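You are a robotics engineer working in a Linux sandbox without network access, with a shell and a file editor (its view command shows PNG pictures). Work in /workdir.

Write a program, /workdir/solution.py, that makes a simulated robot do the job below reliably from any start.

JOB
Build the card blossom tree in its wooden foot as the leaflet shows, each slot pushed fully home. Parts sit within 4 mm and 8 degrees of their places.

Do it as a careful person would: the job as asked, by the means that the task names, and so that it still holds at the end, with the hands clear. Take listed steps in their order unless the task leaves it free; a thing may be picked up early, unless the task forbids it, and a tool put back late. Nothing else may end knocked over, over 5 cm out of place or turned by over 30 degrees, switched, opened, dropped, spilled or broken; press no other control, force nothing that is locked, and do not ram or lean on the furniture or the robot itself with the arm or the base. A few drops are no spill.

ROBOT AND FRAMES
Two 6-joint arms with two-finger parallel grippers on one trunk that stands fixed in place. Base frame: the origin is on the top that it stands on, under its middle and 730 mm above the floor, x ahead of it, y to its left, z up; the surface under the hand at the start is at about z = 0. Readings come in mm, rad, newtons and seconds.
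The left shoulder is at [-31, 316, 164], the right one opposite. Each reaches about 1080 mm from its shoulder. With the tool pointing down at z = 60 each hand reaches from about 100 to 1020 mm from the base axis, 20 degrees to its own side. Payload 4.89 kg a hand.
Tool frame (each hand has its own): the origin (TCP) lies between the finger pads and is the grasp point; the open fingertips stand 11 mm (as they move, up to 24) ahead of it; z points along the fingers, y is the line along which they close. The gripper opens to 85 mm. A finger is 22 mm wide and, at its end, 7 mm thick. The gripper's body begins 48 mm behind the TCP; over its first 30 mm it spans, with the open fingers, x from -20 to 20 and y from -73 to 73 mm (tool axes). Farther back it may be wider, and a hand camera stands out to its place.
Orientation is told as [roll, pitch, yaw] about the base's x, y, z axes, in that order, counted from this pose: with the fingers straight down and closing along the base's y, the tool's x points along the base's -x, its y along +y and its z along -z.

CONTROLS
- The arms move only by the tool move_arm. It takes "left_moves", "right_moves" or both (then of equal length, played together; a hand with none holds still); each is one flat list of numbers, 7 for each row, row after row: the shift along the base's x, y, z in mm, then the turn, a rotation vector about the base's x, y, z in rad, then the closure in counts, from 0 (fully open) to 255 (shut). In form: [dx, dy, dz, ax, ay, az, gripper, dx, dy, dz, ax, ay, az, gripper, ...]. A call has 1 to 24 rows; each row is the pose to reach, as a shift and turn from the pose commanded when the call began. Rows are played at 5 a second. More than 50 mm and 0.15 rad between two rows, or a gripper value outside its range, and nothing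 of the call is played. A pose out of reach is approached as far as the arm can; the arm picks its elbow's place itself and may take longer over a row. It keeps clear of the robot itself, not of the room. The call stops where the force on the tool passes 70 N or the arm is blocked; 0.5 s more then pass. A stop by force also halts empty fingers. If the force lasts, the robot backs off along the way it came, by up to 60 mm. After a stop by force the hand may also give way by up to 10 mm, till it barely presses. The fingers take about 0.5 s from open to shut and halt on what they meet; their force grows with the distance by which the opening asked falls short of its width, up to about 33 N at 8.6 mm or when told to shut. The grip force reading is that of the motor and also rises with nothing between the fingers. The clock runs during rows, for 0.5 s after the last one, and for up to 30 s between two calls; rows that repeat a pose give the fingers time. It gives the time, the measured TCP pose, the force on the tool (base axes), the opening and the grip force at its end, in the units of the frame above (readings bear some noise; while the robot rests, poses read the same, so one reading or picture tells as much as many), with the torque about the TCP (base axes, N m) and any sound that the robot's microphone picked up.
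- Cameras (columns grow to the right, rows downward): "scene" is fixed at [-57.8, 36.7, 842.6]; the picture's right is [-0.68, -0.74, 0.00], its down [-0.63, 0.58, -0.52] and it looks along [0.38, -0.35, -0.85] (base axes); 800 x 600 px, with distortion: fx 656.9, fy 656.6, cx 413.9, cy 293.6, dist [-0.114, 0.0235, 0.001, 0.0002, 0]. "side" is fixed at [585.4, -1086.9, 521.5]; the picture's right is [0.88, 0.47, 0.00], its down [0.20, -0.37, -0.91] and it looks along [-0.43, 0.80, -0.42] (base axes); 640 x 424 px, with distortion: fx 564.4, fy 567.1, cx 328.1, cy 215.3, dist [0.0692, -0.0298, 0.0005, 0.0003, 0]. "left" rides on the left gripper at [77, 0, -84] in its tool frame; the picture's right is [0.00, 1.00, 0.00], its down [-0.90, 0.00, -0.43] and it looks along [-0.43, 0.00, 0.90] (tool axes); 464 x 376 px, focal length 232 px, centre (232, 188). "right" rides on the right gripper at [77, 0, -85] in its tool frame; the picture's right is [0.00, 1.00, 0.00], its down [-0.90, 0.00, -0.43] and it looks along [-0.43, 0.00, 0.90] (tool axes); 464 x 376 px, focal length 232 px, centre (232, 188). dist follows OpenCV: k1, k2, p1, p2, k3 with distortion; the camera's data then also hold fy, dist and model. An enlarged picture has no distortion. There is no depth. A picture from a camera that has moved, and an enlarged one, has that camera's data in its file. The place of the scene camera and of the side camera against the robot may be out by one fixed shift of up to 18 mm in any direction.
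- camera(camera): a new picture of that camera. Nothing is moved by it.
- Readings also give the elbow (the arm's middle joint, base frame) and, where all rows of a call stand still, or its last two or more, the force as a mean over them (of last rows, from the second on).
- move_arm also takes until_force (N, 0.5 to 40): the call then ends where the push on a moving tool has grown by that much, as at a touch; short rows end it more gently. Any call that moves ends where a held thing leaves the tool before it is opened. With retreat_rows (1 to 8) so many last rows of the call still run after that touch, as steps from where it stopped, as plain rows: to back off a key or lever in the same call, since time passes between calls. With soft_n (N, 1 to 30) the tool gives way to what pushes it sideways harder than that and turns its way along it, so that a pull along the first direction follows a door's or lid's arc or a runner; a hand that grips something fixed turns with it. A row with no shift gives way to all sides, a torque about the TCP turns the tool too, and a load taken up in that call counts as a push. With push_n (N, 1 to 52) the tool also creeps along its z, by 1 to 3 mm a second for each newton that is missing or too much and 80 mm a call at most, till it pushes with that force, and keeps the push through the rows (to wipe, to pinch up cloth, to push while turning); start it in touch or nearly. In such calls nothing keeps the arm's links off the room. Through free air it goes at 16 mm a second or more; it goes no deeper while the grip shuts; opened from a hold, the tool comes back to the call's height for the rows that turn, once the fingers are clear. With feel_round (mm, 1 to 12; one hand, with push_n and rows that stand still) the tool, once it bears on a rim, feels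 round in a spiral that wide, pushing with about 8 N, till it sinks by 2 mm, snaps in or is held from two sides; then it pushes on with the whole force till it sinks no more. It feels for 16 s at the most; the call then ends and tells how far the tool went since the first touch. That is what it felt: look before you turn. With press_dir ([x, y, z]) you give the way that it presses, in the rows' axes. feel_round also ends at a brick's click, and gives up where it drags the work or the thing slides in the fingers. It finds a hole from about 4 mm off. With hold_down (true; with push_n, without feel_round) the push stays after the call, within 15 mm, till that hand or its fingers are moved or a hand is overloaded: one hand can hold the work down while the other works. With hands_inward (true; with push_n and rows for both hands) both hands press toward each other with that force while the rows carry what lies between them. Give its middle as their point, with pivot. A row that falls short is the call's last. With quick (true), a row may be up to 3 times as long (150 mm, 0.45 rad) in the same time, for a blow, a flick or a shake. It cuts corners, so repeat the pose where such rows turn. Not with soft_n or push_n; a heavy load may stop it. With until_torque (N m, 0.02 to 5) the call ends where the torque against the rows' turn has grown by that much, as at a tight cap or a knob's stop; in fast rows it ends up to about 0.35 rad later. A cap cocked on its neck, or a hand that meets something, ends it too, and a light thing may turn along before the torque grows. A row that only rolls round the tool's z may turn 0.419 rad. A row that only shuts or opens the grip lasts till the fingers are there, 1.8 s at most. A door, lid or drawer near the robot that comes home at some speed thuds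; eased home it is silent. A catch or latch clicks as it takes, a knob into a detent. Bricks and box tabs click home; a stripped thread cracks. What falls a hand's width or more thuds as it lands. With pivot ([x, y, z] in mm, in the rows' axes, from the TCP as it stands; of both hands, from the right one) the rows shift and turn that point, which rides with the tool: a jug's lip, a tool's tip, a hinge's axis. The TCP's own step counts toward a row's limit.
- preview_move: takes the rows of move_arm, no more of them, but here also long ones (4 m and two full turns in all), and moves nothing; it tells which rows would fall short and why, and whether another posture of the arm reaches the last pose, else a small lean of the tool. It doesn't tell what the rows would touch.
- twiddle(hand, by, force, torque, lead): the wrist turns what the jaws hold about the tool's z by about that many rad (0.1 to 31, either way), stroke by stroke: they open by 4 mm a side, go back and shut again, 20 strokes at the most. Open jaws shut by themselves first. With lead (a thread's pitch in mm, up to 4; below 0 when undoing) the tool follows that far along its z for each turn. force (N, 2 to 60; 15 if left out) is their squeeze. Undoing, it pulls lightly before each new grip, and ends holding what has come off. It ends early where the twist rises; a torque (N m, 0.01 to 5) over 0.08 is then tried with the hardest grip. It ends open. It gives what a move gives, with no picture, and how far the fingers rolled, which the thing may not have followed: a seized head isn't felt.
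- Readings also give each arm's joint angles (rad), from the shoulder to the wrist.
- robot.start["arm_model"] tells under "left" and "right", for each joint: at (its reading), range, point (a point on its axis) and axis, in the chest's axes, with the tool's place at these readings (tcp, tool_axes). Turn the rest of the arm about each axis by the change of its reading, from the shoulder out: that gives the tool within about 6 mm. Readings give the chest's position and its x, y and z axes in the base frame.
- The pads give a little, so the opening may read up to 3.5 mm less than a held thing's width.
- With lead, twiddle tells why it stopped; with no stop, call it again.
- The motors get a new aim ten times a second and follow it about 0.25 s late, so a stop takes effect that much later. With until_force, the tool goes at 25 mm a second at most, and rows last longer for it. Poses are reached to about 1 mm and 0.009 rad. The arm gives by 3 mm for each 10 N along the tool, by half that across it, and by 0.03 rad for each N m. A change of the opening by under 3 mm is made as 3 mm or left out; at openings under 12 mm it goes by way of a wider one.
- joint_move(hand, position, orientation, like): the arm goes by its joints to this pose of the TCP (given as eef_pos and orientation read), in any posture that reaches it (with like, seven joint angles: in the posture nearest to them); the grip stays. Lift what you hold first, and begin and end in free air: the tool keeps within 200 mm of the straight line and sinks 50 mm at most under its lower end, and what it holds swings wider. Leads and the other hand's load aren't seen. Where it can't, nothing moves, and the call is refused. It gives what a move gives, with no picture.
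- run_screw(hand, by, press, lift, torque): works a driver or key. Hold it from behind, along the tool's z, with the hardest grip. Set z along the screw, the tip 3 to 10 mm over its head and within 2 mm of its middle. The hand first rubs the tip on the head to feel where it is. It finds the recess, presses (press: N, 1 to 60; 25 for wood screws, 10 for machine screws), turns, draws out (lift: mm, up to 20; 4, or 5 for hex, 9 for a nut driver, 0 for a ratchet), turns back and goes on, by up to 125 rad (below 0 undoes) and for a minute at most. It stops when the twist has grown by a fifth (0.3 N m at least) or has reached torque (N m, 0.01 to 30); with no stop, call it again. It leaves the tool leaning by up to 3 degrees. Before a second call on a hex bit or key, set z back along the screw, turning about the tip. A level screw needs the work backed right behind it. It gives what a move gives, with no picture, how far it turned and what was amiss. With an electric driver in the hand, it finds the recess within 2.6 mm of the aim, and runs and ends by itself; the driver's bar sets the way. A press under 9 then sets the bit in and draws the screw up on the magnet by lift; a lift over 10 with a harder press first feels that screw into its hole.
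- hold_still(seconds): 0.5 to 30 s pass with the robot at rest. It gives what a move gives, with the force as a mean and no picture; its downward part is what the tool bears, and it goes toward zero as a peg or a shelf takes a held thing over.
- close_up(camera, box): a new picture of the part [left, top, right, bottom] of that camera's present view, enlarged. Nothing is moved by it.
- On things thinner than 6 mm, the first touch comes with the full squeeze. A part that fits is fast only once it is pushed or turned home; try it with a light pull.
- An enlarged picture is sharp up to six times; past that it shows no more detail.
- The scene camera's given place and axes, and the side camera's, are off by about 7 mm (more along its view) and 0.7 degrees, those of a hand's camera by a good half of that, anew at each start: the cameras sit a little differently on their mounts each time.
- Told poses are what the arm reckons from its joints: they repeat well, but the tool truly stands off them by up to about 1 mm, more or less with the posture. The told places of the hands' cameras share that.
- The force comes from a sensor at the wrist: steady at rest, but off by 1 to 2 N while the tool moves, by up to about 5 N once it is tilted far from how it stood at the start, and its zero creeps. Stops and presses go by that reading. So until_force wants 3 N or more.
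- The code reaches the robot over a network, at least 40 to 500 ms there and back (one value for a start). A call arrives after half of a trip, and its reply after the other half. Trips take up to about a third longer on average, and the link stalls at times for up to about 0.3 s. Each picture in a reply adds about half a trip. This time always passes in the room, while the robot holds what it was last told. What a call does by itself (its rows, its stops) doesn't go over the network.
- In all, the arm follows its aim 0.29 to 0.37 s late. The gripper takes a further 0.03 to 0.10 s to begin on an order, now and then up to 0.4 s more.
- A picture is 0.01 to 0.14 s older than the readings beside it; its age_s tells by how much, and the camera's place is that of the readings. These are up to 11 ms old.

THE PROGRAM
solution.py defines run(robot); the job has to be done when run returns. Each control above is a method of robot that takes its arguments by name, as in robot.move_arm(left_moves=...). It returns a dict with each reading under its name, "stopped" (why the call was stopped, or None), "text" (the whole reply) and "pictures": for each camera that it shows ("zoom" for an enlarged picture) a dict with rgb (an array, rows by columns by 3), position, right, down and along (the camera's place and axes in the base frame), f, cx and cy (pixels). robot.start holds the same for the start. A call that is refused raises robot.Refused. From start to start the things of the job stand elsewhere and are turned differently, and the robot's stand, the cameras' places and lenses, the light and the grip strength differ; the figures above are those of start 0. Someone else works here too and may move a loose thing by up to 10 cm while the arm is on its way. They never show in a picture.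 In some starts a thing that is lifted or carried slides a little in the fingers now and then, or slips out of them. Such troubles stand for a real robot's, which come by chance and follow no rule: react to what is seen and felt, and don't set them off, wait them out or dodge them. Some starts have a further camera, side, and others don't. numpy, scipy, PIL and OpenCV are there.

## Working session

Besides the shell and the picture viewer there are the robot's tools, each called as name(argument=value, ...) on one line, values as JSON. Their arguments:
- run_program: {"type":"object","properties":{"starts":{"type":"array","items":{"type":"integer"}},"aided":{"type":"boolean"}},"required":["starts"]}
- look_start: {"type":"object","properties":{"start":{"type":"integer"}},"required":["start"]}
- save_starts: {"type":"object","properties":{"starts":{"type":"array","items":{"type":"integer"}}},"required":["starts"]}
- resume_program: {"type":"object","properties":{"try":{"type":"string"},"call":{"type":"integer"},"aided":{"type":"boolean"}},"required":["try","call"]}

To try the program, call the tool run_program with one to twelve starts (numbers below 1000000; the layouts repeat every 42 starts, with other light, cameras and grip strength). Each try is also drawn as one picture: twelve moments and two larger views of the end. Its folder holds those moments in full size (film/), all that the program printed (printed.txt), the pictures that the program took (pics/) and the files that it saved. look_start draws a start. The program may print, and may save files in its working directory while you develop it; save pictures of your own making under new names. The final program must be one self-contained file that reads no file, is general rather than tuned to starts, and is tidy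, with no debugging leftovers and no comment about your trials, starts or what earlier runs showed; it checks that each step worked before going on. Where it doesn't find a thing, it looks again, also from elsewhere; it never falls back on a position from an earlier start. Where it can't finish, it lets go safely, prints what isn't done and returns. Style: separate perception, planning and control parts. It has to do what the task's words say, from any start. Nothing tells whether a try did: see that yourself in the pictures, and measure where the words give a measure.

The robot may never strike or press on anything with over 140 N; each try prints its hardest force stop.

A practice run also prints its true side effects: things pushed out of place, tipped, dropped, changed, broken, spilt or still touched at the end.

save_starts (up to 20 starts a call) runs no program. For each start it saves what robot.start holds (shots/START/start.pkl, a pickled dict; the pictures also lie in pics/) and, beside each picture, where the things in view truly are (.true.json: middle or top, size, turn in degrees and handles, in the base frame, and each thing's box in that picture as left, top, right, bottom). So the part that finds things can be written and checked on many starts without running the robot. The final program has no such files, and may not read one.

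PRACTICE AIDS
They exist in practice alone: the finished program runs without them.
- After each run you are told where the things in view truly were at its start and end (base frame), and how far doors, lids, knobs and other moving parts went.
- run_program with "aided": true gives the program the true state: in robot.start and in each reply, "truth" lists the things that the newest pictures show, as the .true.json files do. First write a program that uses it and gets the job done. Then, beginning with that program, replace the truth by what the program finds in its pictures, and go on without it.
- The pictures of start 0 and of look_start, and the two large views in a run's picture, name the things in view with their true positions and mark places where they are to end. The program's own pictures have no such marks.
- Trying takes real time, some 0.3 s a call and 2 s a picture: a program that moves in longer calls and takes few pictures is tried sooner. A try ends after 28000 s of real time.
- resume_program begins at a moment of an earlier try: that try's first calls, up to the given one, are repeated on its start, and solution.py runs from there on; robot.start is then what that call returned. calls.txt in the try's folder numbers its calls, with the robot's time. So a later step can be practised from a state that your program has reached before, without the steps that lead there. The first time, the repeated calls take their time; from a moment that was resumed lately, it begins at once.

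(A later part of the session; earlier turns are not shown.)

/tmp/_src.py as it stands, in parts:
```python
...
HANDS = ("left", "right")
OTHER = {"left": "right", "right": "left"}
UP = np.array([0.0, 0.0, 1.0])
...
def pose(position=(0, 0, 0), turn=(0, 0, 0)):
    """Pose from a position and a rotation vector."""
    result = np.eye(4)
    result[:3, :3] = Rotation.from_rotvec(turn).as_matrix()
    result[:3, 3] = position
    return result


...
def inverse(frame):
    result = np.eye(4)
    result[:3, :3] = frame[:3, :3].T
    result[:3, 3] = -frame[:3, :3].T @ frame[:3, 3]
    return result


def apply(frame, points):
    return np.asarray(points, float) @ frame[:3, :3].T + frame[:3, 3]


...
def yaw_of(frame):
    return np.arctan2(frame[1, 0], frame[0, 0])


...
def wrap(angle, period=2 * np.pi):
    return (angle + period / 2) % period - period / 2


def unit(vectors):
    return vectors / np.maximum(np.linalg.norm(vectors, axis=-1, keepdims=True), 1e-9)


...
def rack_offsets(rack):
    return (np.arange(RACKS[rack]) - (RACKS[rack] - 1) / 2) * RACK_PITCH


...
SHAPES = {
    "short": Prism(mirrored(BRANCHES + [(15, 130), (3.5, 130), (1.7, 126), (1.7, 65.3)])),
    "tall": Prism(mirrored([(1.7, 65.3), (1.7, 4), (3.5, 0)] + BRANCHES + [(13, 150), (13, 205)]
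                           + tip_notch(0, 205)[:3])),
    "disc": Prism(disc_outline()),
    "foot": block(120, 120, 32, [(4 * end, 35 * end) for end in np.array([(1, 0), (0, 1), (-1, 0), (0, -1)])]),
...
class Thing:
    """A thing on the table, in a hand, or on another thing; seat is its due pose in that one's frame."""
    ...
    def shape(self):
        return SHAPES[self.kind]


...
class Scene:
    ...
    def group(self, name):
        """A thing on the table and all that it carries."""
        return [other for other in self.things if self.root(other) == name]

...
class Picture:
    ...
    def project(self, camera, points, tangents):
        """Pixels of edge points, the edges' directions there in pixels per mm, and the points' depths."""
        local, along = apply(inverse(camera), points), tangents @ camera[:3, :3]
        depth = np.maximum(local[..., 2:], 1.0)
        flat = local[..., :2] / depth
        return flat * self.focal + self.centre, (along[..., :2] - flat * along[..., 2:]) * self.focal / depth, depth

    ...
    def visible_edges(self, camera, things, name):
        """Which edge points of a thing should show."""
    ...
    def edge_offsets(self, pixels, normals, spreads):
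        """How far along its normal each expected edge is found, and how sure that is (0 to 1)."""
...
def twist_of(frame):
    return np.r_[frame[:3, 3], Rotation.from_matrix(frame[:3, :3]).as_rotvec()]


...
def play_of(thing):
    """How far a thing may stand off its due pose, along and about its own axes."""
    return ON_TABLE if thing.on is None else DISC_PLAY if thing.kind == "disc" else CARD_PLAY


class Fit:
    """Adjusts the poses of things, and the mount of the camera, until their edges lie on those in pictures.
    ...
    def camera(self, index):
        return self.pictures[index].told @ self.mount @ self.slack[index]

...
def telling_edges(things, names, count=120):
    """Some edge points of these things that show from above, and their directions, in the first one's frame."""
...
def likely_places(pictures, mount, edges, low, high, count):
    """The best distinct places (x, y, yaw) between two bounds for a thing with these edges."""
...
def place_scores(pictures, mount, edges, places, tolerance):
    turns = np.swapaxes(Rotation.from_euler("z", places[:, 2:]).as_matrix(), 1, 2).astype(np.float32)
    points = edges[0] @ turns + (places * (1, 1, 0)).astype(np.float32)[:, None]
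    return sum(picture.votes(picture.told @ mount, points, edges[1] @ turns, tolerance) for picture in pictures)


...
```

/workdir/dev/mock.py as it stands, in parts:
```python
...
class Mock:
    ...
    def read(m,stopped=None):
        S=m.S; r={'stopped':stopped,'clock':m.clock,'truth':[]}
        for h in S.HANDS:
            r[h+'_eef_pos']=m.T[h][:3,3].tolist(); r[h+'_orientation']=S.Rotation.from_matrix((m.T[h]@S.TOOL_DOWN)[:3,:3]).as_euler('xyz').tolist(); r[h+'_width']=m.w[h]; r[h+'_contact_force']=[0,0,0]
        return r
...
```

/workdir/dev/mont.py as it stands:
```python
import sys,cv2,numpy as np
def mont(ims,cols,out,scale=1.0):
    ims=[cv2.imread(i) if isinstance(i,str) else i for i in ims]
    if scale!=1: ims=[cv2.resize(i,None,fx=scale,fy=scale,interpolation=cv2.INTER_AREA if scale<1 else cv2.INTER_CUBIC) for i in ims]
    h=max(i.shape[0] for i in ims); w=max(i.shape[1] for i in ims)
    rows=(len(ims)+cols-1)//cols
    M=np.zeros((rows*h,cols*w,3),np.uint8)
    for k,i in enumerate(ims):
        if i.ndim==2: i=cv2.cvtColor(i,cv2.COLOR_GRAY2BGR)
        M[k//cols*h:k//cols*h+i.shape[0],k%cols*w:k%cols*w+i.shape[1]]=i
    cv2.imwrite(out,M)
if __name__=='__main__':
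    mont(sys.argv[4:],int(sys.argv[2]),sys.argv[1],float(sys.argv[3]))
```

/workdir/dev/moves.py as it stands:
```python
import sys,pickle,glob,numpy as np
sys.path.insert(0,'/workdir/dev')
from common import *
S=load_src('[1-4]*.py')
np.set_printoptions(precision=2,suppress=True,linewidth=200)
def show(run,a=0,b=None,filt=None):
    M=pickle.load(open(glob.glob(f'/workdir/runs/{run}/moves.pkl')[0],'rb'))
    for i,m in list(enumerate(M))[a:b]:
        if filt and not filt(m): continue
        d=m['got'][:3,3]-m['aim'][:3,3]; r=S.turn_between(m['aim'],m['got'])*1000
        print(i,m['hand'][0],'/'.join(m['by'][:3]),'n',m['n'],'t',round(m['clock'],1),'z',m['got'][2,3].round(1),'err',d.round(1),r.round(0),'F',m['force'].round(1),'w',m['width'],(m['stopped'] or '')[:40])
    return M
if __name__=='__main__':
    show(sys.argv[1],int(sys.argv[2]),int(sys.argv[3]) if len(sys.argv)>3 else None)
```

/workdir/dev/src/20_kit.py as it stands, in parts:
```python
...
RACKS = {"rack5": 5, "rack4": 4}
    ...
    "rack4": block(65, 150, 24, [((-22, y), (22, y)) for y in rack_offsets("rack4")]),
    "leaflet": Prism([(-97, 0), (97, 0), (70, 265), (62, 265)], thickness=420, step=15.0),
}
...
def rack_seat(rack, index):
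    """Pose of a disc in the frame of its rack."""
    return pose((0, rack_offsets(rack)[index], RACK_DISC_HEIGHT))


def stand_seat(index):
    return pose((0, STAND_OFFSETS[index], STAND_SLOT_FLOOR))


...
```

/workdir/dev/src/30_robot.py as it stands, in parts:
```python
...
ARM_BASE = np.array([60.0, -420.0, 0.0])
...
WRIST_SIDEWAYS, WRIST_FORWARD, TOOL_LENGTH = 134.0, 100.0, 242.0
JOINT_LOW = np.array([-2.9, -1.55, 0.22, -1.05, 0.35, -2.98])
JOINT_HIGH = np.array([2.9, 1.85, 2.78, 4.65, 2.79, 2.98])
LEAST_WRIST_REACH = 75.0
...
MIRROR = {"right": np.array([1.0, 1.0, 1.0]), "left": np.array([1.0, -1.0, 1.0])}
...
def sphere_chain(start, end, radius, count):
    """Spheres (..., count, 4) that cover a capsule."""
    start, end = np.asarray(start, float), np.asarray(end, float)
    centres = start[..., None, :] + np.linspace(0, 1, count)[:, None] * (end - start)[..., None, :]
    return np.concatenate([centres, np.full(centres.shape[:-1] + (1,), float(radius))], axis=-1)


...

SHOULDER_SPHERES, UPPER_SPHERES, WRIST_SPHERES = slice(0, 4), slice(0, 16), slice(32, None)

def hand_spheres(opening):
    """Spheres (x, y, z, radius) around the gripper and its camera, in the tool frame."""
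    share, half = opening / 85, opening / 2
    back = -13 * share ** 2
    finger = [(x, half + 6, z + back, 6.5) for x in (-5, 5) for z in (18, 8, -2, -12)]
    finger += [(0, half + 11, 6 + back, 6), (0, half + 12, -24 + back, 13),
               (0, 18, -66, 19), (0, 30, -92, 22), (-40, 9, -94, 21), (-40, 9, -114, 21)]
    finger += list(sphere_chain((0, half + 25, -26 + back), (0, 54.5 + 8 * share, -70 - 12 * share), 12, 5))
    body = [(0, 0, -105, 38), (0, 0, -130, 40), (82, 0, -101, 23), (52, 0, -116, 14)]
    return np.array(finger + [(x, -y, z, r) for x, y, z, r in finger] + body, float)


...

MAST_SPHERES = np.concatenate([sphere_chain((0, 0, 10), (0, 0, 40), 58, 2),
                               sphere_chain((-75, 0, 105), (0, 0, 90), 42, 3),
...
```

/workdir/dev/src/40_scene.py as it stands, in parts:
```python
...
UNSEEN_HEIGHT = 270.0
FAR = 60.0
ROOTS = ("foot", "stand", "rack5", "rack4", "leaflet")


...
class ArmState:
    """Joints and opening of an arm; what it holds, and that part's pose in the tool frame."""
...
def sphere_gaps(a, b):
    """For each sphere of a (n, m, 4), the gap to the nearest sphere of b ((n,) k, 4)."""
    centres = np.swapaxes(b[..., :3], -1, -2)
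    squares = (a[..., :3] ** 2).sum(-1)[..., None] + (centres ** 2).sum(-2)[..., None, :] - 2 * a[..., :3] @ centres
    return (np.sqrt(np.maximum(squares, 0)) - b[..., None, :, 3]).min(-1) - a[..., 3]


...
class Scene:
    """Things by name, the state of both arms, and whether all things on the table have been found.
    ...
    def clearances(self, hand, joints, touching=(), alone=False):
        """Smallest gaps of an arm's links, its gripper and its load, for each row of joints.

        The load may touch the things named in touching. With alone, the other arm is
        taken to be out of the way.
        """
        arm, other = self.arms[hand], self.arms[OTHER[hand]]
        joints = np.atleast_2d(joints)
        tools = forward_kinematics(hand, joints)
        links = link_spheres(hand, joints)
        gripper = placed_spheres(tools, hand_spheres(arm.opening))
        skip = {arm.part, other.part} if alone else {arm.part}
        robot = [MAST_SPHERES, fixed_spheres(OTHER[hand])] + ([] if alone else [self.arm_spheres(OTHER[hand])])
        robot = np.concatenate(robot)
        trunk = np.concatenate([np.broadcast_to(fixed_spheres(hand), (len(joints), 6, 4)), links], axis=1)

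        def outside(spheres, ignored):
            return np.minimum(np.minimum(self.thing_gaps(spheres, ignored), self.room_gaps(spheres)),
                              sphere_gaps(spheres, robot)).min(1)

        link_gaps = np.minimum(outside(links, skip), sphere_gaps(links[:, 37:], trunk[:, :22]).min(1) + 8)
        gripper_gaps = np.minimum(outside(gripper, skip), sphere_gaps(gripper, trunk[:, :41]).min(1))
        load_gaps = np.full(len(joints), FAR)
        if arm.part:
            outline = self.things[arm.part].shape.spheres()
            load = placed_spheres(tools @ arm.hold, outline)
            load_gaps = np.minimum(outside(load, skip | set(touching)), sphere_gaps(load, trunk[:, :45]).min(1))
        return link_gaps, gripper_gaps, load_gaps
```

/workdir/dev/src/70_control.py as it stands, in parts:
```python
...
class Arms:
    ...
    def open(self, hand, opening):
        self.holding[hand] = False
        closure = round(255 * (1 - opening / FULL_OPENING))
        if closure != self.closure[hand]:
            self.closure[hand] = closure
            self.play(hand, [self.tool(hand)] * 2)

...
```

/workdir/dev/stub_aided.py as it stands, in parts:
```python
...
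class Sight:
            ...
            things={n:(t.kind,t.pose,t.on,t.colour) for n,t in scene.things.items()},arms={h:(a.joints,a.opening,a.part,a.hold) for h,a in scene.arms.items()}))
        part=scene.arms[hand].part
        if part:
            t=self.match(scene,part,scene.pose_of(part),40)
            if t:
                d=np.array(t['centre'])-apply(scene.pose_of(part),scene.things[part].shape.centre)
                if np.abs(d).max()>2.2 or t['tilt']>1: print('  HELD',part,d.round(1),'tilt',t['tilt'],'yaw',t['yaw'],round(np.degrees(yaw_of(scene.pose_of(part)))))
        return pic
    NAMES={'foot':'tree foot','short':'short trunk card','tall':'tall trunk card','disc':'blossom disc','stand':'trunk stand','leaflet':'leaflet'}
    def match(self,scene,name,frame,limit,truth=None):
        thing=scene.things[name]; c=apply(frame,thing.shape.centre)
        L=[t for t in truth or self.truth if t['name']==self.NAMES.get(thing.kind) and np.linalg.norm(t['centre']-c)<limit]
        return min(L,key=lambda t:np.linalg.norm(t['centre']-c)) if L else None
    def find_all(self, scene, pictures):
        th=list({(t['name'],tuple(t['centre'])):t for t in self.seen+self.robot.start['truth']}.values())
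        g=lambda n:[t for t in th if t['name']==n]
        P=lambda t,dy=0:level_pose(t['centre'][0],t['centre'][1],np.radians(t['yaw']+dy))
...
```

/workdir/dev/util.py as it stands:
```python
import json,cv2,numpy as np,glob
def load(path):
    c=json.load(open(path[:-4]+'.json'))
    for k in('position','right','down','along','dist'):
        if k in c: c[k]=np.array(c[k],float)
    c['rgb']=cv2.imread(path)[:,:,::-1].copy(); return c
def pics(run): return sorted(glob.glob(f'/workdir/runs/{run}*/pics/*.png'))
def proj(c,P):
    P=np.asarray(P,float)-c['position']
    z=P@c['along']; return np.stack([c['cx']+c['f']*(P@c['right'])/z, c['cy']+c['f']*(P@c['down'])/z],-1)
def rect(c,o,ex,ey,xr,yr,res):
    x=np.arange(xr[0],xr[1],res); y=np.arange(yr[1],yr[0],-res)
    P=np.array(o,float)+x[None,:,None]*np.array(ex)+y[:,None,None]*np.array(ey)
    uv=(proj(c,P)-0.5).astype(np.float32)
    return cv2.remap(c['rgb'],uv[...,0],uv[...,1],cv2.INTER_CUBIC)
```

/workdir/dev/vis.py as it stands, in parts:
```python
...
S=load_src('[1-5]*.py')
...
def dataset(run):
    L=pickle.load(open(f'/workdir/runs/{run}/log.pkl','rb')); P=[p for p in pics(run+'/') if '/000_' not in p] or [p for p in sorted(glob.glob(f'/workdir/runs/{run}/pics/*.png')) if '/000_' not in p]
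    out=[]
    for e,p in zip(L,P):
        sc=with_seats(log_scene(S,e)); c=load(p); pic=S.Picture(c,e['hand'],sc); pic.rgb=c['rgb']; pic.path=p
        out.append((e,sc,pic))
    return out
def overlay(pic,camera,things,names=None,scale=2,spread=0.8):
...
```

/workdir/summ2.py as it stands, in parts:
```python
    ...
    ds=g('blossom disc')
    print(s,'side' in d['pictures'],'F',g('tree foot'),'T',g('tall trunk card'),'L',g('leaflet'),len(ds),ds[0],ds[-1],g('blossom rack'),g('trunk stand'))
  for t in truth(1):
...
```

View /tmp/a.png

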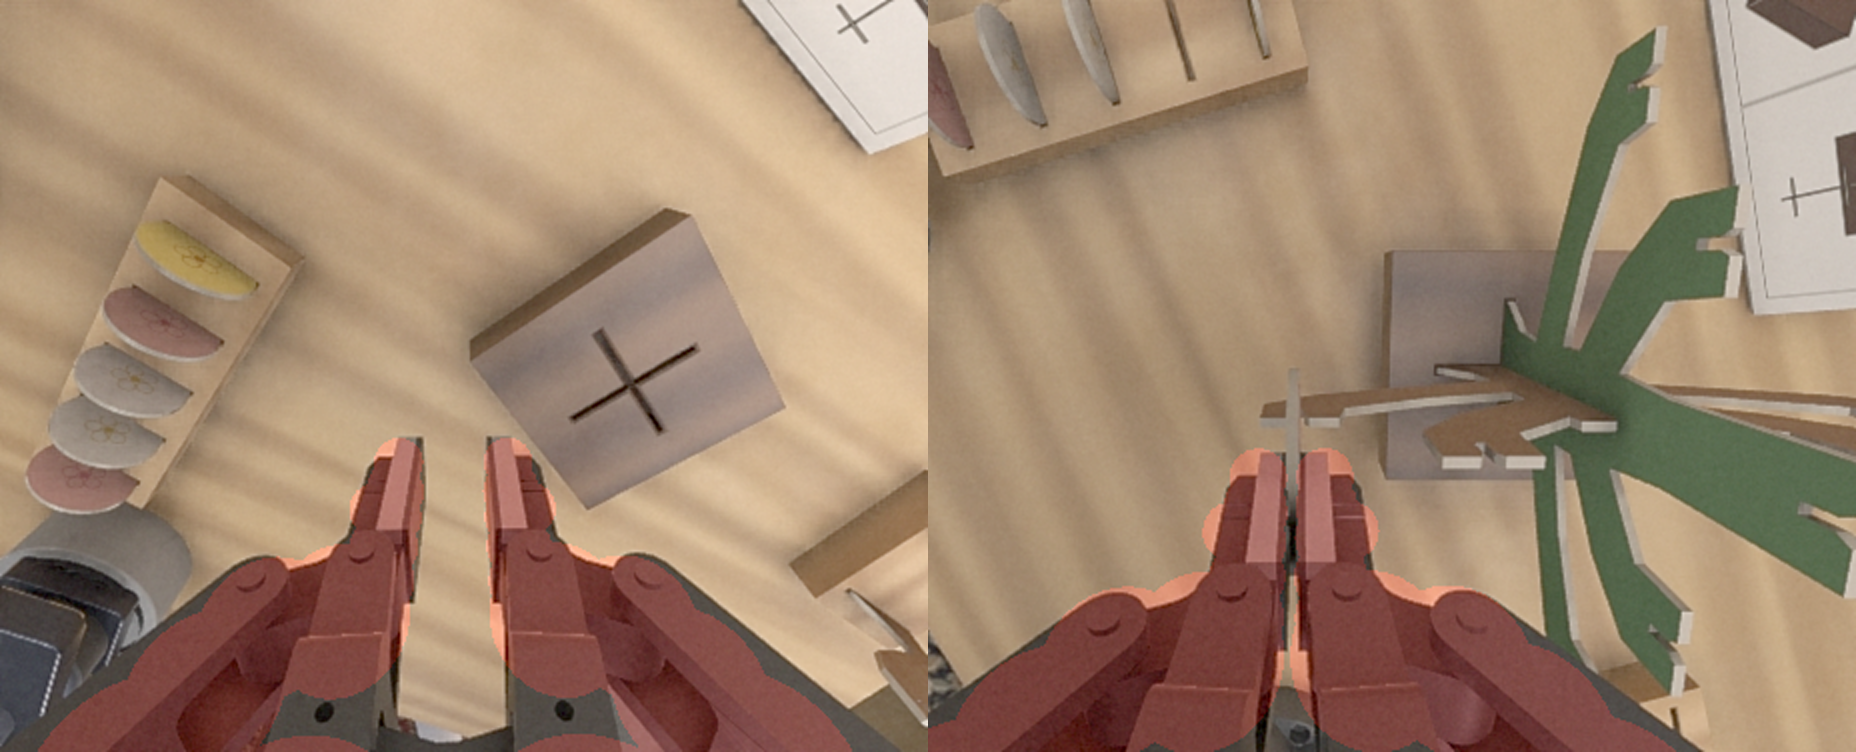

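```bash
cd /workdir/dev; sed -i 's/-70 - 12 \* share), 12, 5))/-70 - 12 * share), 13, 5))/' src/30_robot.py; cat > t_hover.py <<'EOF'
from vis import *
import collections
RES=collections.defaultdict(list); ERR=collections.defaultdict(list)
NAMES={'foot':'tree foot','short':'short trunk card','tall':'tall trunk card','disc':'blossom disc','stand':'trunk stand','rack5':'blossom rack','rack4':'blossom rack'}
def collect(f,i,names,spread=0.5):
    p=f.pictures[i]; cam=f.camera(i)
    for n in names:
        t=f.things[n]; m=p.visible_edges(cam,f.things,n)
        if not m.any(): continue
        E=t.shape.edges; P=S.apply(t.pose,E.points[m]); T=E.tangents[m]@t.pose[:3,:3].T
        px,runs,d=p.project(cam,P,T); nr=S.unit(runs[:,::-1]*(1,-1)); sc=p.focal/d
        off,su=p.edge_offsets(px,nr,np.maximum(spread*sc[:,0],0.8))
        pulls=(sc*np.c_[nr,-(nr*(px-p.centre)).sum(1)/p.focal]@cam[:3,:3].T)@t.pose[:3,:3]
        RES[t.kind].append(np.c_[np.nonzero(m)[0],off,su,pulls,np.linalg.norm(runs,axis=1)])
def mounts(D):
    things=next(sc for e,sc,p in D if sc.things).things
    M={}
    for hand in S.HANDS:
        P=[p for e,sc,p in D if e['hand']==hand and not e['root']]
        if not P: continue
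        f=S.Fit(things,{n:S.play_of(t) for n,t in things.items()},P,np.eye(4),S.MOUNT_ERROR).run((6,4,2.5,1.5,0.8,0.4)); M[hand]=f.mount
        for i in range(len(P)): collect(f,i,things,1.0 ) if 0 else collect(f,i,['leaflet'],4)
        print(hand,len(P),S.twist_of(f.mount)*[1,1,1,1e3,1e3,1e3])
    return M
if __name__=='__main__':
  for run in sys.argv[1:]:
    D=dataset(run); M=mounts(D)
    for k,(e,sc,p) in enumerate(D):
        if not e['root']: continue
        names=sc.group(e['root'])
        f=S.Fit(sc.things,{n:S.play_of(sc.things[n]) for n in names},[p],M[e['hand']]).run((2.5,1.5,0.8,0.4))
        collect(f,0,names)
        for n in names:
            t=f.things[n]; c=S.apply(t.pose,t.shape.centre)
            L=[x for x in e['truth'] if x['name']==NAMES[t.kind] and np.linalg.norm(x['centre']-c)<15]
            if L and f.shown[n]>20:
                err=t.pose[:3,:3].T@(c-L[0]['centre']); ERR[(t.kind,t.on if t.on not in S.CARDS else 'card')].append(np.r_[err,S.wrap(np.degrees(S.yaw_of(t.pose))-L[0]['yaw'],90),f.support[n]])
                if np.abs(err).max()>1.6: print(run,k,n,err,round(f.support[n],2),round(f.shown[n]))
  for k,v in ERR.items(): v=np.array(v); print(k,len(v),'rms',np.sqrt((v[:,:4]**2).mean(0)),'support',np.percentile(v[:,4],[0,10,50]))
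  pickle.dump(dict(RES),open('/tmp/res.pkl','wb'))
EOF
export OMP_NUM_THREADS=1 OPENBLAS_NUM_THREADS=1; time python t_hover.py 018_start27 014_start11 018_start14 018_start28 018_start35 018_start20
```

```text
left 14 [ 2.48 -1.45 -1.75  2.6   0.87  4.72]
right 5 [ 2.61 -5.41 -0.38  1.08 -4.03 -2.75]
018_start27 33 rack4.1 [ 1.61 -0.76  0.11] 0.38 63
left 14 [-2.61 -0.24  2.89 -6.69 -2.48  4.43]
right 5 [ 3.71  2.16 -3.9   3.49 -4.49 -0.85]
014_start11 19 stand [-1.06  1.98 -0.  ] 0.64 71
014_start11 24 rack5.3 [-0.28  1.62  0.13] 0.7 56
014_start11 25 foot [ 1.17  2.73 -0.  ] 0.45 67
014_start11 33 foot [ 0.64  1.82 -0.  ] 0.55 70
014_start11 35 short [-0.95  1.78 -0.48] 0.76 39
014_start11 42 rack5.4 [-0.54  1.86  0.15] 0.38 40
014_start11 42 rack4.1 [-0.23  2.01  0.13] 0.72 70
014_start11 42 rack4.3 [-0.69  1.97  0.12] 0.73 67
014_start11 43 rack5.4 [-0.52  1.73  0.16] 0.64 52
014_start11 43 rack4.1 [-0.32  1.61  0.1 ] 0.51 45
014_start11 43 rack4.3 [-0.73  1.74  0.13] 0.27 62
014_start11 44 rack5.4 [-0.6   1.94  0.19] 0.61 52
014_start11 44 rack4.1 [-0.23  1.8   0.11] 0.72 64
014_start11 44 rack4.3 [-0.82  1.66  0.17] 0.72 67
left 14 [ 1.36 -2.88  1.08 -2.04  2.64  2.16]
right 6 [ 7.33  4.64 -2.74  0.82 -0.93 -2.78]
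018_start14 21 foot [-1.75 -0.23  0.  ] 0.75 134
018_start14 32 foot [-1.78 -0.17 -0.  ] 0.62 97
left 14 [ 1.43  1.45 -5.18  1.86  3.08 -4.18]
left 14 [-1.81  0.96 -3.68 -4.15  3.11  4.1 ]
right 5 [-0.73  4.09  1.1  -1.69 -4.26  2.16]
left 11 [-2.1   5.04 -1.11 -4.81 -0.24 -2.76]
right 5 [ 2.79  3.04  1.15 -1.35 -1.7  -1.32]
('stand', None) 11 rms [0.72 0.88 0.   0.4 ] support [0.59 0.6  0.67]
('short', 'stand') 7 rms [0.5  0.78 0.5  0.71] support [0.54 0.6  0.72]
('tall', 'stand') 10 rms [0.57 0.72 0.49 0.35] support [0.67 0.68 0.72]
('foot', None) 58 rms [0.78 0.8  0.   0.22] support [0.43 0.57 0.71]
('short', 'foot') 36 rms [0.69 0.65 0.5  0.3 ] support [0.69 0.7  0.74]
('rack5', None) 12 rms [0.5  0.91 0.   0.39] support [0.32 0.6  0.72]
('disc', 'rack5') 36 rms [0.45 0.91 0.11 0.44] support [0.55 0.62 0.71]
('tall', 'foot') 31 rms [0.55 0.67 0.47 0.17] support [0.68 0.71 0.73]
('rack4', None) 6 rms [0.64 0.59 0.   0.3 ] support [0.73 0.73 0.75]
('disc', 'rack4') 15 rms [0.63 0.53 0.12 0.27] support [0.56 0.7  0.74]
('disc', 'card') 81 rms [0.73 0.88 0.13 0.3 ] support [0.27 0.54 0.72]
real	1m1.495s
user	1m0.185s
sys	0m1.091s
```

```bash
cd /workdir/dev; cat > t_shape.py <<'EOF'
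from vis import *
R=pickle.load(open('/tmp/res.pkl','rb'))
for kind,rows in R.items():
    r=np.concatenate(rows); sh=S.SHAPES[kind]; E=sh.edges; i=r[:,0].astype(int); off,w,pull=r[:,1],r[:,2]*np.minimum(r[:,6],1),r[:,3:6]
    P,F=E.points[i],E.faces[i]
    if kind in('short','tall','disc'):
        cap=np.abs(F[:,0,1])>0.9; n=F[:,1]
        key=np.round(np.c_[n[:,0]*np.sign(P[:,0]),n[:,2],(n*P)[:,::2].sum(1)],2)+0.
        ks,inv=np.unique(key[cap],axis=0,return_inverse=True)
        A=np.zeros((cap.sum(),len(ks)+1)); A[np.arange(cap.sum()),inv]=(pull*n).sum(1)[cap]; A[:,-1]=(pull*F[:,0]).sum(1)[cap]
        H=A.T@(A*w[cap,None])+np.eye(A.shape[1])*3; x=np.linalg.solve(H,A.T@(w*off)[cap])
        print(kind,'half thickness +',x[-1].round(2))
        mids=[np.abs(P[cap][inv==k].mean(0)*0+np.abs(P[cap][inv==k]).mean(0))[::2] for k in range(len(ks))]
        if kind=='disc': print(' radial',[(round(ks[k,1],1),round(x[k],2)) for k in np.argsort(ks[:,1]) if H[k,k]>60])
        else: print('  '.join(f'({mids[k][0]:.0f},{mids[k][1]:.0f}):{x[k]:+.2f}/{w[cap][inv==k].mean():.1f}' for k in np.argsort([m[1] for m in mids]) if H[k,k]>30))
    else:
        mark=(F[:,0,2]>0.9)&(F[:,1,2]>0.9)
        key=np.round(np.c_[np.abs(F.sum(1))[:,:2],F.sum(1)[:,2],mark],1); ks,inv=np.unique(key,axis=0,return_inverse=True)
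        print(kind)
        for k in range(len(ks)):
            m=inv==k
            if ks[k,3]:
                T=E.tangents[i][m]; c=np.cross([0,0,1],T); q=(P[m]*c).sum(1); cen={'foot':[0],'stand':S.STAND_OFFSETS}.get(kind) or S.rack_offsets(kind)
                q=q-np.array(cen)[np.abs(q[:,None]-cen).argmin(1)]; A=np.c_[(pull[m]*c).sum(1)*np.sign(q),pull[m,2]]
            else: A=np.c_[(pull[m]*F[m,0]).sum(1),(pull[m]*F[m,1]).sum(1)]; o=np.abs(F[m,0]).argmax(1)>np.abs(F[m,1]).argmax(1); A[o]=A[o,::-1]
            x=np.linalg.solve(A.T@(A*w[m,None])+np.eye(2),A.T@(w*off)[m]); print('   ',ks[k],m.sum(),x,'sure',r[m,2].mean().round(2),'rms',np.sqrt((w*off**2)[m].sum()/w[m].sum()).round(2))
EOF
python t_shape.py
```

```text
leaflet
    [ 0.  1. -1.  0.] 75 [ 0.2 -0.3] sure 0.54 rms 1.25
    [0. 1. 1. 0.] 4 [-0.19 -0.26] sure 0.2 rms 0.98
    [ 0.9  0.  -0.5  0. ] 1739 [ 0.05 -1.29] sure 0.75 rms 1.03
    [0.9 0.  1.5 0. ] 79 [ 3.24 -2.9 ] sure 0.52 rms 4.25
    [0.9 1.  0.5 0. ] 1113 [ 0.58 -0.4 ] sure 0.67 rms 1.12
    [1.  0.  1.1 0. ] 68 [-1.82 -3.4 ] sure 0.17 rms 5.8
    [1.  1.  0.1 0. ] 15 [0.03 0.02] sure 0.51 rms 0.95
stand
    [0. 0. 2. 1.] 349 [ 0.13 -0.97] sure 0.76 rms 0.46
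    [0. 1. 1. 0.] 254 [-0.26  1.19] sure 0.67 rms 0.4
    [ 1.  0. -1.  0.] 149 [-0.19  0.29] sure 0.69 rms 0.34
    [1. 0. 1. 0.] 353 [ 0.01 -0.18] sure 0.68 rms 0.21
    [1. 1. 0. 0.] 90 [ 0.17 -0.21] sure 0.68 rms 0.38
short half thickness + 0.11
(29,31):-0.05/0.6  (21,48):-0.08/0.4  (40,65):-0.30/0.8  (79,80):-0.31/0.8  (39,90):-0.04/0.7  (20,91):-0.04/0.4  (108,96):+0.00/0.8  (2,97):-0.08/0.5  (72,102):+0.10/0.8  (36,109):+0.01/0.7  (118,115):-0.05/0.6  (107,117):+0.01/0.5  (103,117):+0.17/0.5  (90,118):-0.02/0.6  (108,123):+0.21/0.6  (102,123):+0.09/0.4  (104,125):+0.17/0.7  (16,127):+0.00/0.6  (3,128):-0.32/0.5  (58,129):+0.12/0.7  (9,130):+0.26/0.8  (29,134):-0.22/0.7  (68,153):-0.01/0.6  (55,153):+0.10/0.6  (41,154):-0.01/0.7  (53,157):+0.10/0.7  (57,157):+0.11/0.6  (52,163):+0.23/0.6  (58,163):+0.28/0.7  (55,165):+0.23/0.7
tall half thickness + 0.1
(29,31):-0.07/0.5  (21,48):-0.10/0.4  (39,65):-0.45/0.8  (79,80):-0.40/0.8  (38,89):-0.16/0.8  (20,91):-0.08/0.5  (108,96):-0.05/0.8  (72,102):+0.03/0.8  (35,108):-0.12/0.8  (2,108):+0.11/0.5  (105,113):-0.14/0.5  (118,115):-0.06/0.7  (103,117):+0.03/0.7  (107,117):+0.19/0.5  (90,118):-0.11/0.6  (108,123):+0.17/0.7  (102,123):+0.20/0.4  (103,125):+0.13/0.7  (59,129):+0.07/0.7  (28,134):-0.33/0.7  (14,137):-0.13/0.7  (55,153):+0.05/0.6  (68,153):-0.08/0.7  (41,154):-0.15/0.7  (53,157):+0.24/0.6  (57,157):+0.01/0.7  (58,163):+0.28/0.6  (52,163):+0.30/0.6  (55,165):+0.16/0.7  (13,176):-0.07/0.7  (0,193):+0.16/0.5  (3,203):+0.25/0.7  (8,205):+0.13/0.7
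foot
    [0. 0. 2. 1.] 832 [-0.1  -0.77] sure 0.71 rms 0.74
    [ 0.  1. -1.  0.] 515 [ 0.2  -2.04] sure 0.62 rms 0.63
    [0. 1. 1. 0.] 1622 [0.02 0.09] sure 0.76 rms 0.4
    [ 1.  0. -1.  0.] 623 [ 0.01 -1.07] sure 0.56 rms 0.69
    [1. 0. 1. 0.] 1450 [-0.01  0.03] sure 0.75 rms 0.36
    [1. 1. 0. 0.] 434 [-0.04  0.07] sure 0.69 rms 0.35
rack5
    [0. 0. 2. 1.] 584 [-0.08 -0.25] sure 0.71 rms 0.48
    [ 0.  1. -1.  0.] 11 [-0.06 -0.01] sure 0.78 rms 0.29
    [0. 1. 1. 0.] 159 [-0.08  0.53] sure 0.7 rms 0.48
    [ 1.  0. -1.  0.] 324 [0.02 0.06] sure 0.72 rms 0.37
    [1. 0. 1. 0.] 567 [0.03 0.11] sure 0.68 rms 0.23
    [1. 1. 0. 0.] 83 [ 0.04 -0.08] sure 0.71 rms 0.28
disc half thickness + -0.11
 radial [(np.float64(-1.0), np.float64(0.07)), (np.float64(-0.9), np.float64(0.04)), (np.float64(-0.8), np.float64(0.07)), (np.float64(-0.8), np.float64(0.04)), (np.float64(-0.7), np.float64(0.02)), (np.float64(-0.6), np.float64(0.02)), (np.float64(-0.4), np.float64(0.12)), (np.float64(-0.3), np.float64(0.03)), (np.float64(-0.2), np.float64(0.03)), (np.float64(-0.1), np.float64(0.05)), (np.float64(0.0), np.float64(0.1)), (np.float64(0.0), np.float64(0.04)), (np.float64(0.2), np.float64(0.03)), (np.float64(0.3), np.float64(0.03)), (np.float64(0.4), np.float64(0.02)), (np.float64(0.5), np.float64(0.02)), (np.float64(0.6), np.float64(0.03)), (np.float64(0.7), np.float64(0.02)), (np.float64(0.8), np.float64(0.03)), (np.float64(0.9), np.float64(0.02)), (np.float64(0.9), np.float64(0.01)), (np.float64(1.0), np.float64(0.0)), (np.float64(1.0), np.float64(0.0)), (np.float64(1.0), np.float64(-0.01))]
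rack4
    [0. 0. 2. 1.] 250 [-0.06 -0.28] sure 0.78 rms 0.62
    [0. 1. 1. 0.] 92 [-0.11  0.49] sure 0.76 rms 0.43
    [ 1.  0. -1.  0.] 150 [ 0.06 -0.23] sure 0.76 rms 0.31
    [1. 0. 1. 0.] 235 [0.05 0.08] sure 0.77 rms 0.27
    [1. 1. 0. 0.] 48 [-0.03 -0.08] sure 0.77 rms 0.43
```

```bash
cd /workdir/dev; cat > t_leaf.py <<'EOF'
from vis import *
ims=[]
for run,idx in(('018_start14',(0,2)),('018_start35',(2,4))):
    D=dataset(run); things=next(sc for e,sc,p in D if sc.things).things
    P=[p for e,sc,p in D if e['hand']=='left' and not e['root']]
    f=S.Fit(things,{n:S.play_of(t) for n,t in things.items()},P,np.eye(4),S.MOUNT_ERROR).run((6,4,2.5,1.5))
    print(S.twist_of(S.inverse(things['leaflet'].pose)@f.things['leaflet'].pose))
    ims+=[overlay(P[i],f.camera(i),f.things,['leaflet'],1.6) for i in idx]
mont(ims,2,'/tmp/a.png')
EOF
python t_leaf.py
```

```text
[ 0.13 -1.51 -0.   -0.   -0.   -0.02]
[ 1.69 -0.21  0.    0.    0.   -0.02]
```

View /tmp/a.png

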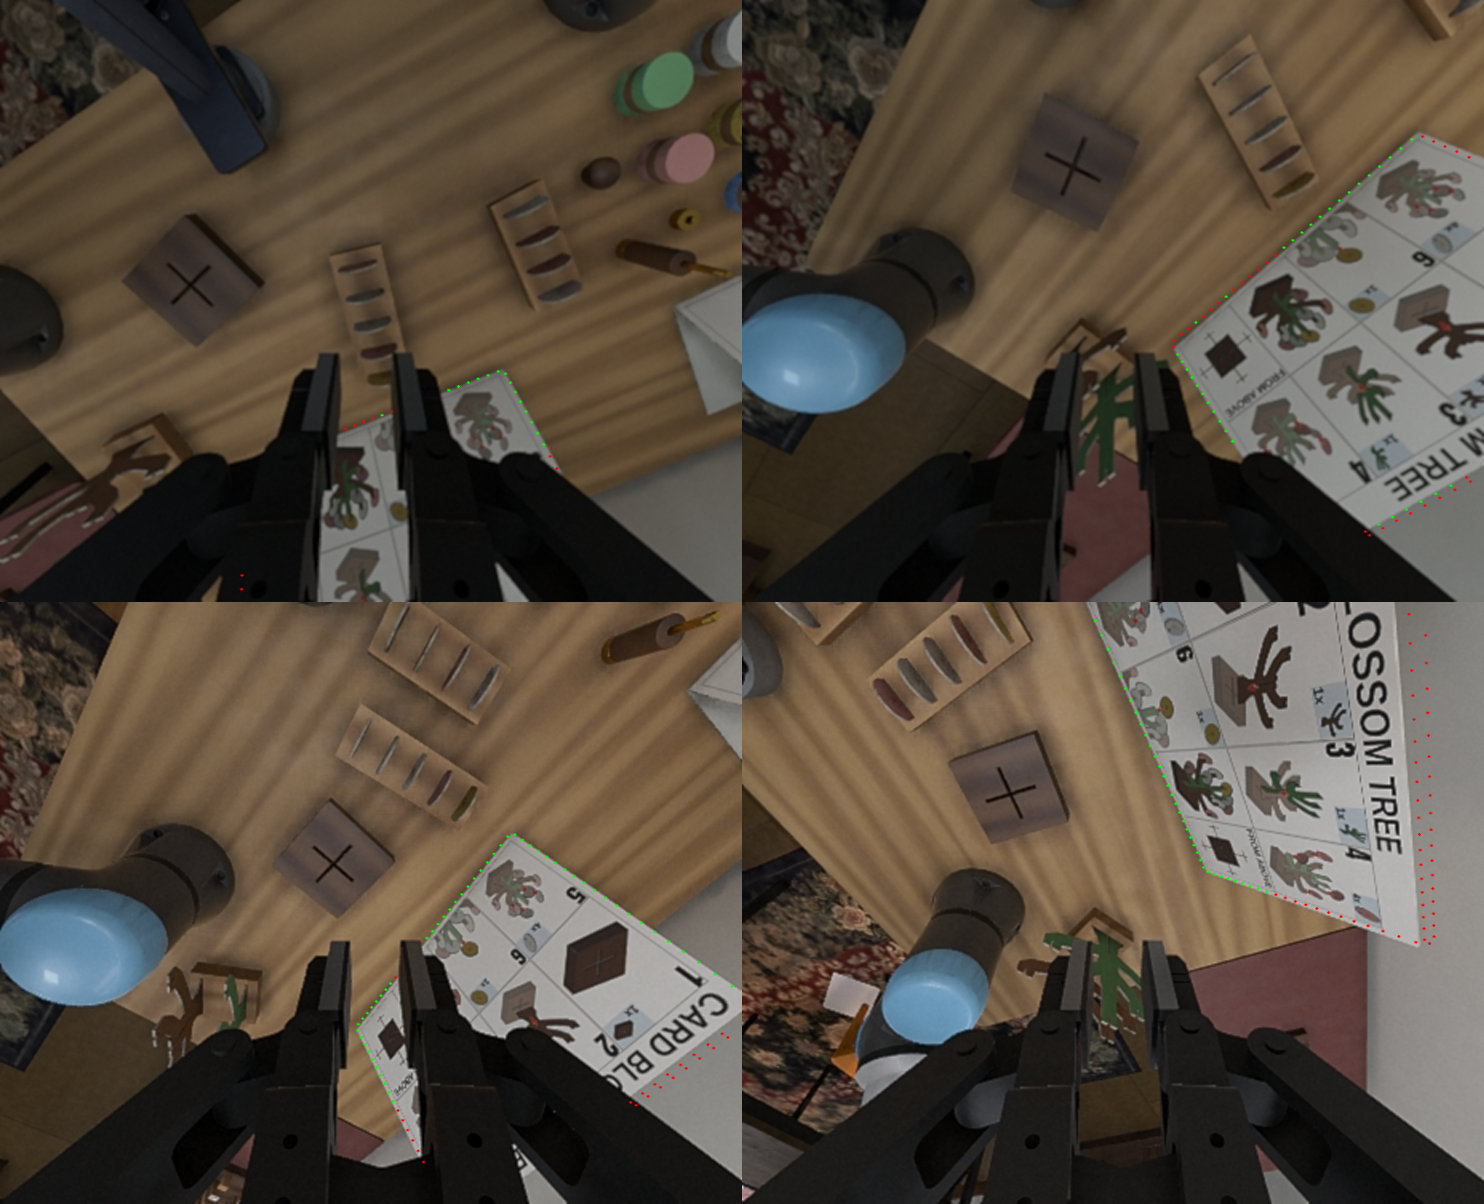

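```bash
cd /workdir/dev; sed -i 's/Prism(\[(-97, 0), (97, 0), (70, 265), (62, 265)\], thickness=420, step=15.0)/Prism([(-97, 0), (97, 0), (56, 265)], thickness=420, step=15.0)/' src/20_kit.py; cat > t_find.py <<'EOF'
from vis import *
def kit(root):
    T={root:S.Thing(root,np.eye(4))}
    if root=='stand':
        for i,c in enumerate(S.CARDS): T[c]=S.Thing(c,S.stand_seat(i),root,seat=S.stand_seat(i))
    if root in S.RACKS:
        for i in range(S.RACKS[root]): T[f'{root}.{i}']=S.Thing('disc',S.rack_seat(root,i),root,seat=S.rack_seat(root,i))
    return T
for run in sys.argv[1:]:
    D=dataset(run); true=next(sc for e,sc,p in D if sc.things).things
    P=[p for e,sc,p in D[:8] if e['zoom']==1]
    for root,per in(('foot',np.pi/2),('stand',2*np.pi),('rack5',np.pi),('rack4',np.pi),('leaflet',0)):
        t=time.time(); T=kit(root); ed=S.telling_edges(T,list(T))
        lo,hi=((-20,-760,0),(520,330,per)) if per else ((420,-520,-0.45),(680,100,0.45))
        pl=S.likely_places(P,np.eye(4),ed,lo,hi,3); sc=S.place_scores(P,np.eye(4),ed,pl,3)
        tp=true[root].pose; err=[np.r_[p[:2]-tp[:2,3],np.degrees(S.wrap(p[2]-S.yaw_of(tp),per or 7))].round(0).tolist() for p in pl]
        print(run[4:],root,round(time.time()-t,1),sc,err)
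EOF
export OMP_NUM_THREADS=1 OPENBLAS_NUM_THREADS=1; python t_find.py 018_start27 018_start14 018_start2 018_start40
```

```text
start27 foot 6.8 [1.96 0.85 0.82] [[-2.0, -2.0, 0.0], [-56.0, 22.0, 0.0], [21.0, 50.0, 0.0]]
start27 stand 20.7 [1.27 1.08 0.94] [[-0.0, -4.0, -1.0], [-0.0, 0.0, 178.0], [-6.0, -30.0, -5.0]]
start27 rack5 10.5 [1.15 0.93 0.93] [[-0.0, -3.0, -0.0], [-38.0, 3.0, -0.0], [37.0, -9.0, -0.0]]
start27 rack4 11.1 [1.17 1.13 1.09] [[-117.0, -152.0, -15.0], [-3.0, -2.0, -0.0], [-154.0, -146.0, -15.0]]
start27 leaflet 2.0 [0.75 0.43 0.4 ] [[0.0, -1.0, -1.0], [3.0, 30.0, -0.0], [10.0, 82.0, -0.0]]
start14 foot 6.4 [1.77 1.56 0.81] [[-4.0, -2.0, 1.0], [-4.0, -2.0, -7.0], [116.0, -388.0, -13.0]]
start14 stand 19.4 [1.31 1.24 1.02] [[-4.0, 0.0, 0.0], [-2.0, -3.0, 180.0], [-10.0, -34.0, -6.0]]
start14 rack5 9.6 [1.19 0.95 0.93] [[-4.0, -2.0, 1.0], [-38.0, 9.0, -1.0], [34.0, -11.0, 2.0]]
start14 rack4 8.8 [1.22 1.2  0.93] [[-39.0, -219.0, -14.0], [-2.0, -230.0, -15.0], [34.0, -239.0, -13.0]]
start14 leaflet 1.4 [0.89 0.54 0.52] [[-2.0, -3.0, -0.0], [6.0, 106.0, 1.0], [0.0, 28.0, 1.0]]
start2 foot 5.4 [1.56 0.84 0.71] [[2.0, 1.0, -0.0], [22.0, 55.0, -3.0], [0.0, 1.0, 14.0]]
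start2 stand 20.0 [1.   0.84 0.72] [[2.0, -2.0, 0.0], [0.0, 0.0, -179.0], [0.0, -32.0, -7.0]]
start2 rack5 9.4 [1.21 0.94 0.94] [[1.0, -0.0, -1.0], [38.0, 10.0, 2.0], [-35.0, -9.0, -1.0]]
start2 rack4 10.0 [1.21 1.19 0.99] [[-222.0, -78.0, 3.0], [-184.0, -68.0, 3.0], [-148.0, -58.0, 6.0]]
start2 leaflet 1.8 [0.98 0.62 0.55] [[0.0, -0.0, -0.0], [-1.0, 26.0, -0.0], [-6.0, 70.0, 1.0]]
start40 foot 5.8 [1.55 1.52 0.8 ] [[-4.0, -1.0, 2.0], [-2.0, -1.0, 2.0], [55.0, -2.0, 2.0]]
start40 stand 19.3 [0.8  0.79 0.74] [[-3.0, -2.0, 178.0], [-4.0, -1.0, 0.0], [-15.0, -28.0, 171.0]]
start40 rack5 10.5 [1.16 0.93 0.91] [[-5.0, 0.0, 0.0], [-149.0, 124.0, -15.0], [-111.0, 122.0, -14.0]]
start40 rack4 10.0 [1.21 1.19 1.17] [[-2.0, 2.0, -2.0], [106.0, -123.0, 12.0], [144.0, -116.0, 12.0]]
start40 leaflet 1.9 [0.67 0.44 0.42] [[-2.0, -6.0, -1.0], [-1.0, 22.0, -1.0], [0.0, 84.0, -1.0]]
```

```bash
cd /workdir/dev; python - <<'EOF'
p='/workdir/dev/src/30_robot.py'; s=open(p).read()
s=s.replace("0.35, -2.98])","0.35, -2.88])").replace("2.79, 2.98])","2.79, 2.88])")
s=s.replace('''MAST_SPHERES = np.concatenate([''','''def reserved_spheres(hand):
    """Spheres around an arm's pedestal that the robot keeps its grippers out of."""
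    spheres = np.concatenate([sphere_chain(ARM_BASE, ARM_BASE + 85 * UP, 102, 3),
                              sphere_chain(ARM_BASE + 150 * UP, ARM_BASE + 183 * UP, 81, 2)])
    spheres[:, :3] *= MIRROR[hand]
    return spheres


RESERVED_SPHERES = np.concatenate([reserved_spheres(hand) for hand in HANDS] + [
    sphere_chain((-30, 0, 200), (-50, 0, 305), 57, 3), sphere_chain((-55, 0, 330), (-69, 0, 398), 46, 3)])
MAST_SPHERES = np.concatenate([''')
s=s.replace('''SHOULDER_SPHERES, UPPER_SPHERES, WRIST_SPHERES = slice(0, 4), slice(0, 16), slice(32, None)''','''UPPER_LINKS, LOWER_LINKS, NECK_LINKS = slice(0, 16), slice(16, None), slice(37, None)''')
open(p,'w').write(s)
p='/workdir/dev/src/60_paths.py'; s=open(p).read(); s=s.replace('UPPER_SPHERES','UPPER_LINKS'); open(p,'w').write(s)
p='/workdir/dev/src/40_scene.py'; s=open(p).read()
old=s[s.index("        link_gaps = np.minimum(outside(links"):s.index("        load_gaps = np.full(len(joints), FAR)")]
s=s.replace(old,'''        link_gaps = np.min([outside(links, skip), sphere_gaps(links[:, NECK_LINKS], trunk[:, :22]).min(1) + 8,
                            sphere_gaps(links[:, LOWER_LINKS], RESERVED_SPHERES[-6:]).min(1)], axis=0)
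        gripper_gaps = np.min([outside(gripper, skip), sphere_gaps(gripper, RESERVED_SPHERES).min(1),
                               sphere_gaps(gripper, trunk[:, :41]).min(1) - OWN_ARM_MARGIN], axis=0)
''').replace("FAR = 60.0\n","FAR = 60.0\nOWN_ARM_MARGIN = 29.0\n")
open(p,'w').write(s)
EOF
cat > x_prev_chk.py <<'EOF'
from x_prev_an import *
def g(h,q,qo):
    sc=S.Scene({}, {h:S.ArmState(q,17.),S.OTHER[h]:S.ArmState(qo,17.)})
    return (np.array(sc.clearances(h,q))[:2,0]-[8,2])
bad=[(h,q.round(2),why[-4:],g(h,q,qo).round(0),round(d)) for h,q,qo,why,r,d,_ in B if 'joint' not in why and g(h,q,qo).min()>0]
print(len(bad),len(B)); 
for b in bad: print(b)
EOF
export OMP_NUM_THREADS=1 OPENBLAS_NUM_THREADS=1; python x_prev_chk.py; cat t_plan.py
```

```text
12 788
('left', array([1.16, 1.44, 0.34, 2.73, 1.59, 2.09]), 'body', array([ 1., 46.]), 23)
('left', array([ 1.03,  0.29,  2.18,  2.36,  0.95, -2.65]), 'body', array([49., 13.]), 12)
('left', array([ 1.31,  0.55,  1.31,  2.3 ,  0.97, -1.91]), ' arm', array([52.,  7.]), 22)
('left', array([ 1.38,  0.57,  1.06,  2.27,  1.83, -2.35]), 'body', array([52., 39.]), 31)
('left', array([ 1.7 ,  0.52,  0.89,  1.  ,  2.35, -1.75]), ' arm', array([20., 14.]), 13)
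('left', array([ 1.45, -0.21,  1.61,  1.36,  1.73, -2.18]), 'body', array([9., 2.]), 19)
('left', array([ 0.94, -0.15,  2.62,  1.78,  2.16,  1.52]), 'body', array([52.,  0.]), 15)
('left', array([ 0.65, -0.03,  2.4 ,  1.56,  1.84, -2.87]), 'body', array([52., 38.]), 27)
('left', array([1.4 , 0.81, 0.78, 1.99, 1.61, 0.22]), ' arm', array([3., 3.]), 23)
('left', array([ 1.39, -0.05,  1.64,  0.87,  2.04, -2.08]), 'body', array([20., 29.]), 9)
('right', array([-2.37, -0.28,  2.66,  1.85,  2.05, -2.  ]), 'body', array([52.,  2.]), 15)
('right', array([ 1.22, -0.06,  1.53,  1.32,  1.25, -2.45]), 'body', array([52., 25.]), 15)
from common import *
S=load_src('[1-46]*.py'); from S import *
def gname(g,kind):
    T=g.tool; tip=apply(T,[0,0,12 if kind!='disc' else 29]); lean=round(np.degrees(np.arctan2(-T[0,2],-T[2,2])))
    return (f'{round(tip[0])}/' if round(tip[0]) else '')+(f'{lean}' if lean else '')
def desc(sc,steps):
    o=[]
    for st in steps:
        h=st.hand[0].upper()
        if isinstance(st,Pick): k=sc.things[st.part].kind; o.append(h+(k[0] if k!='disc' else '')+gname(st.grasp,k))
        elif isinstance(st,Place): o.append('.' if sc.things[st.part].kind!='disc' else '')
        else: o.append(f'{h}:{type(st).__name__}{st.shift[:2].round()}')
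    return ' '.join(x for x in o if x)
if __name__=='__main__':
  for s in (map(int,sys.argv[1:]) if len(sys.argv)>1 else LAYOUTS):
    sc,d=true_scene(S,s); t=time.time()
    c,steps=plan_job(sc,{'foot','stand','rack5','rack4'}); steps=steps or []
    print(s,'%.1f (%.0fs)'%(c,time.time()-t),desc(sc,steps),flush=True)
```

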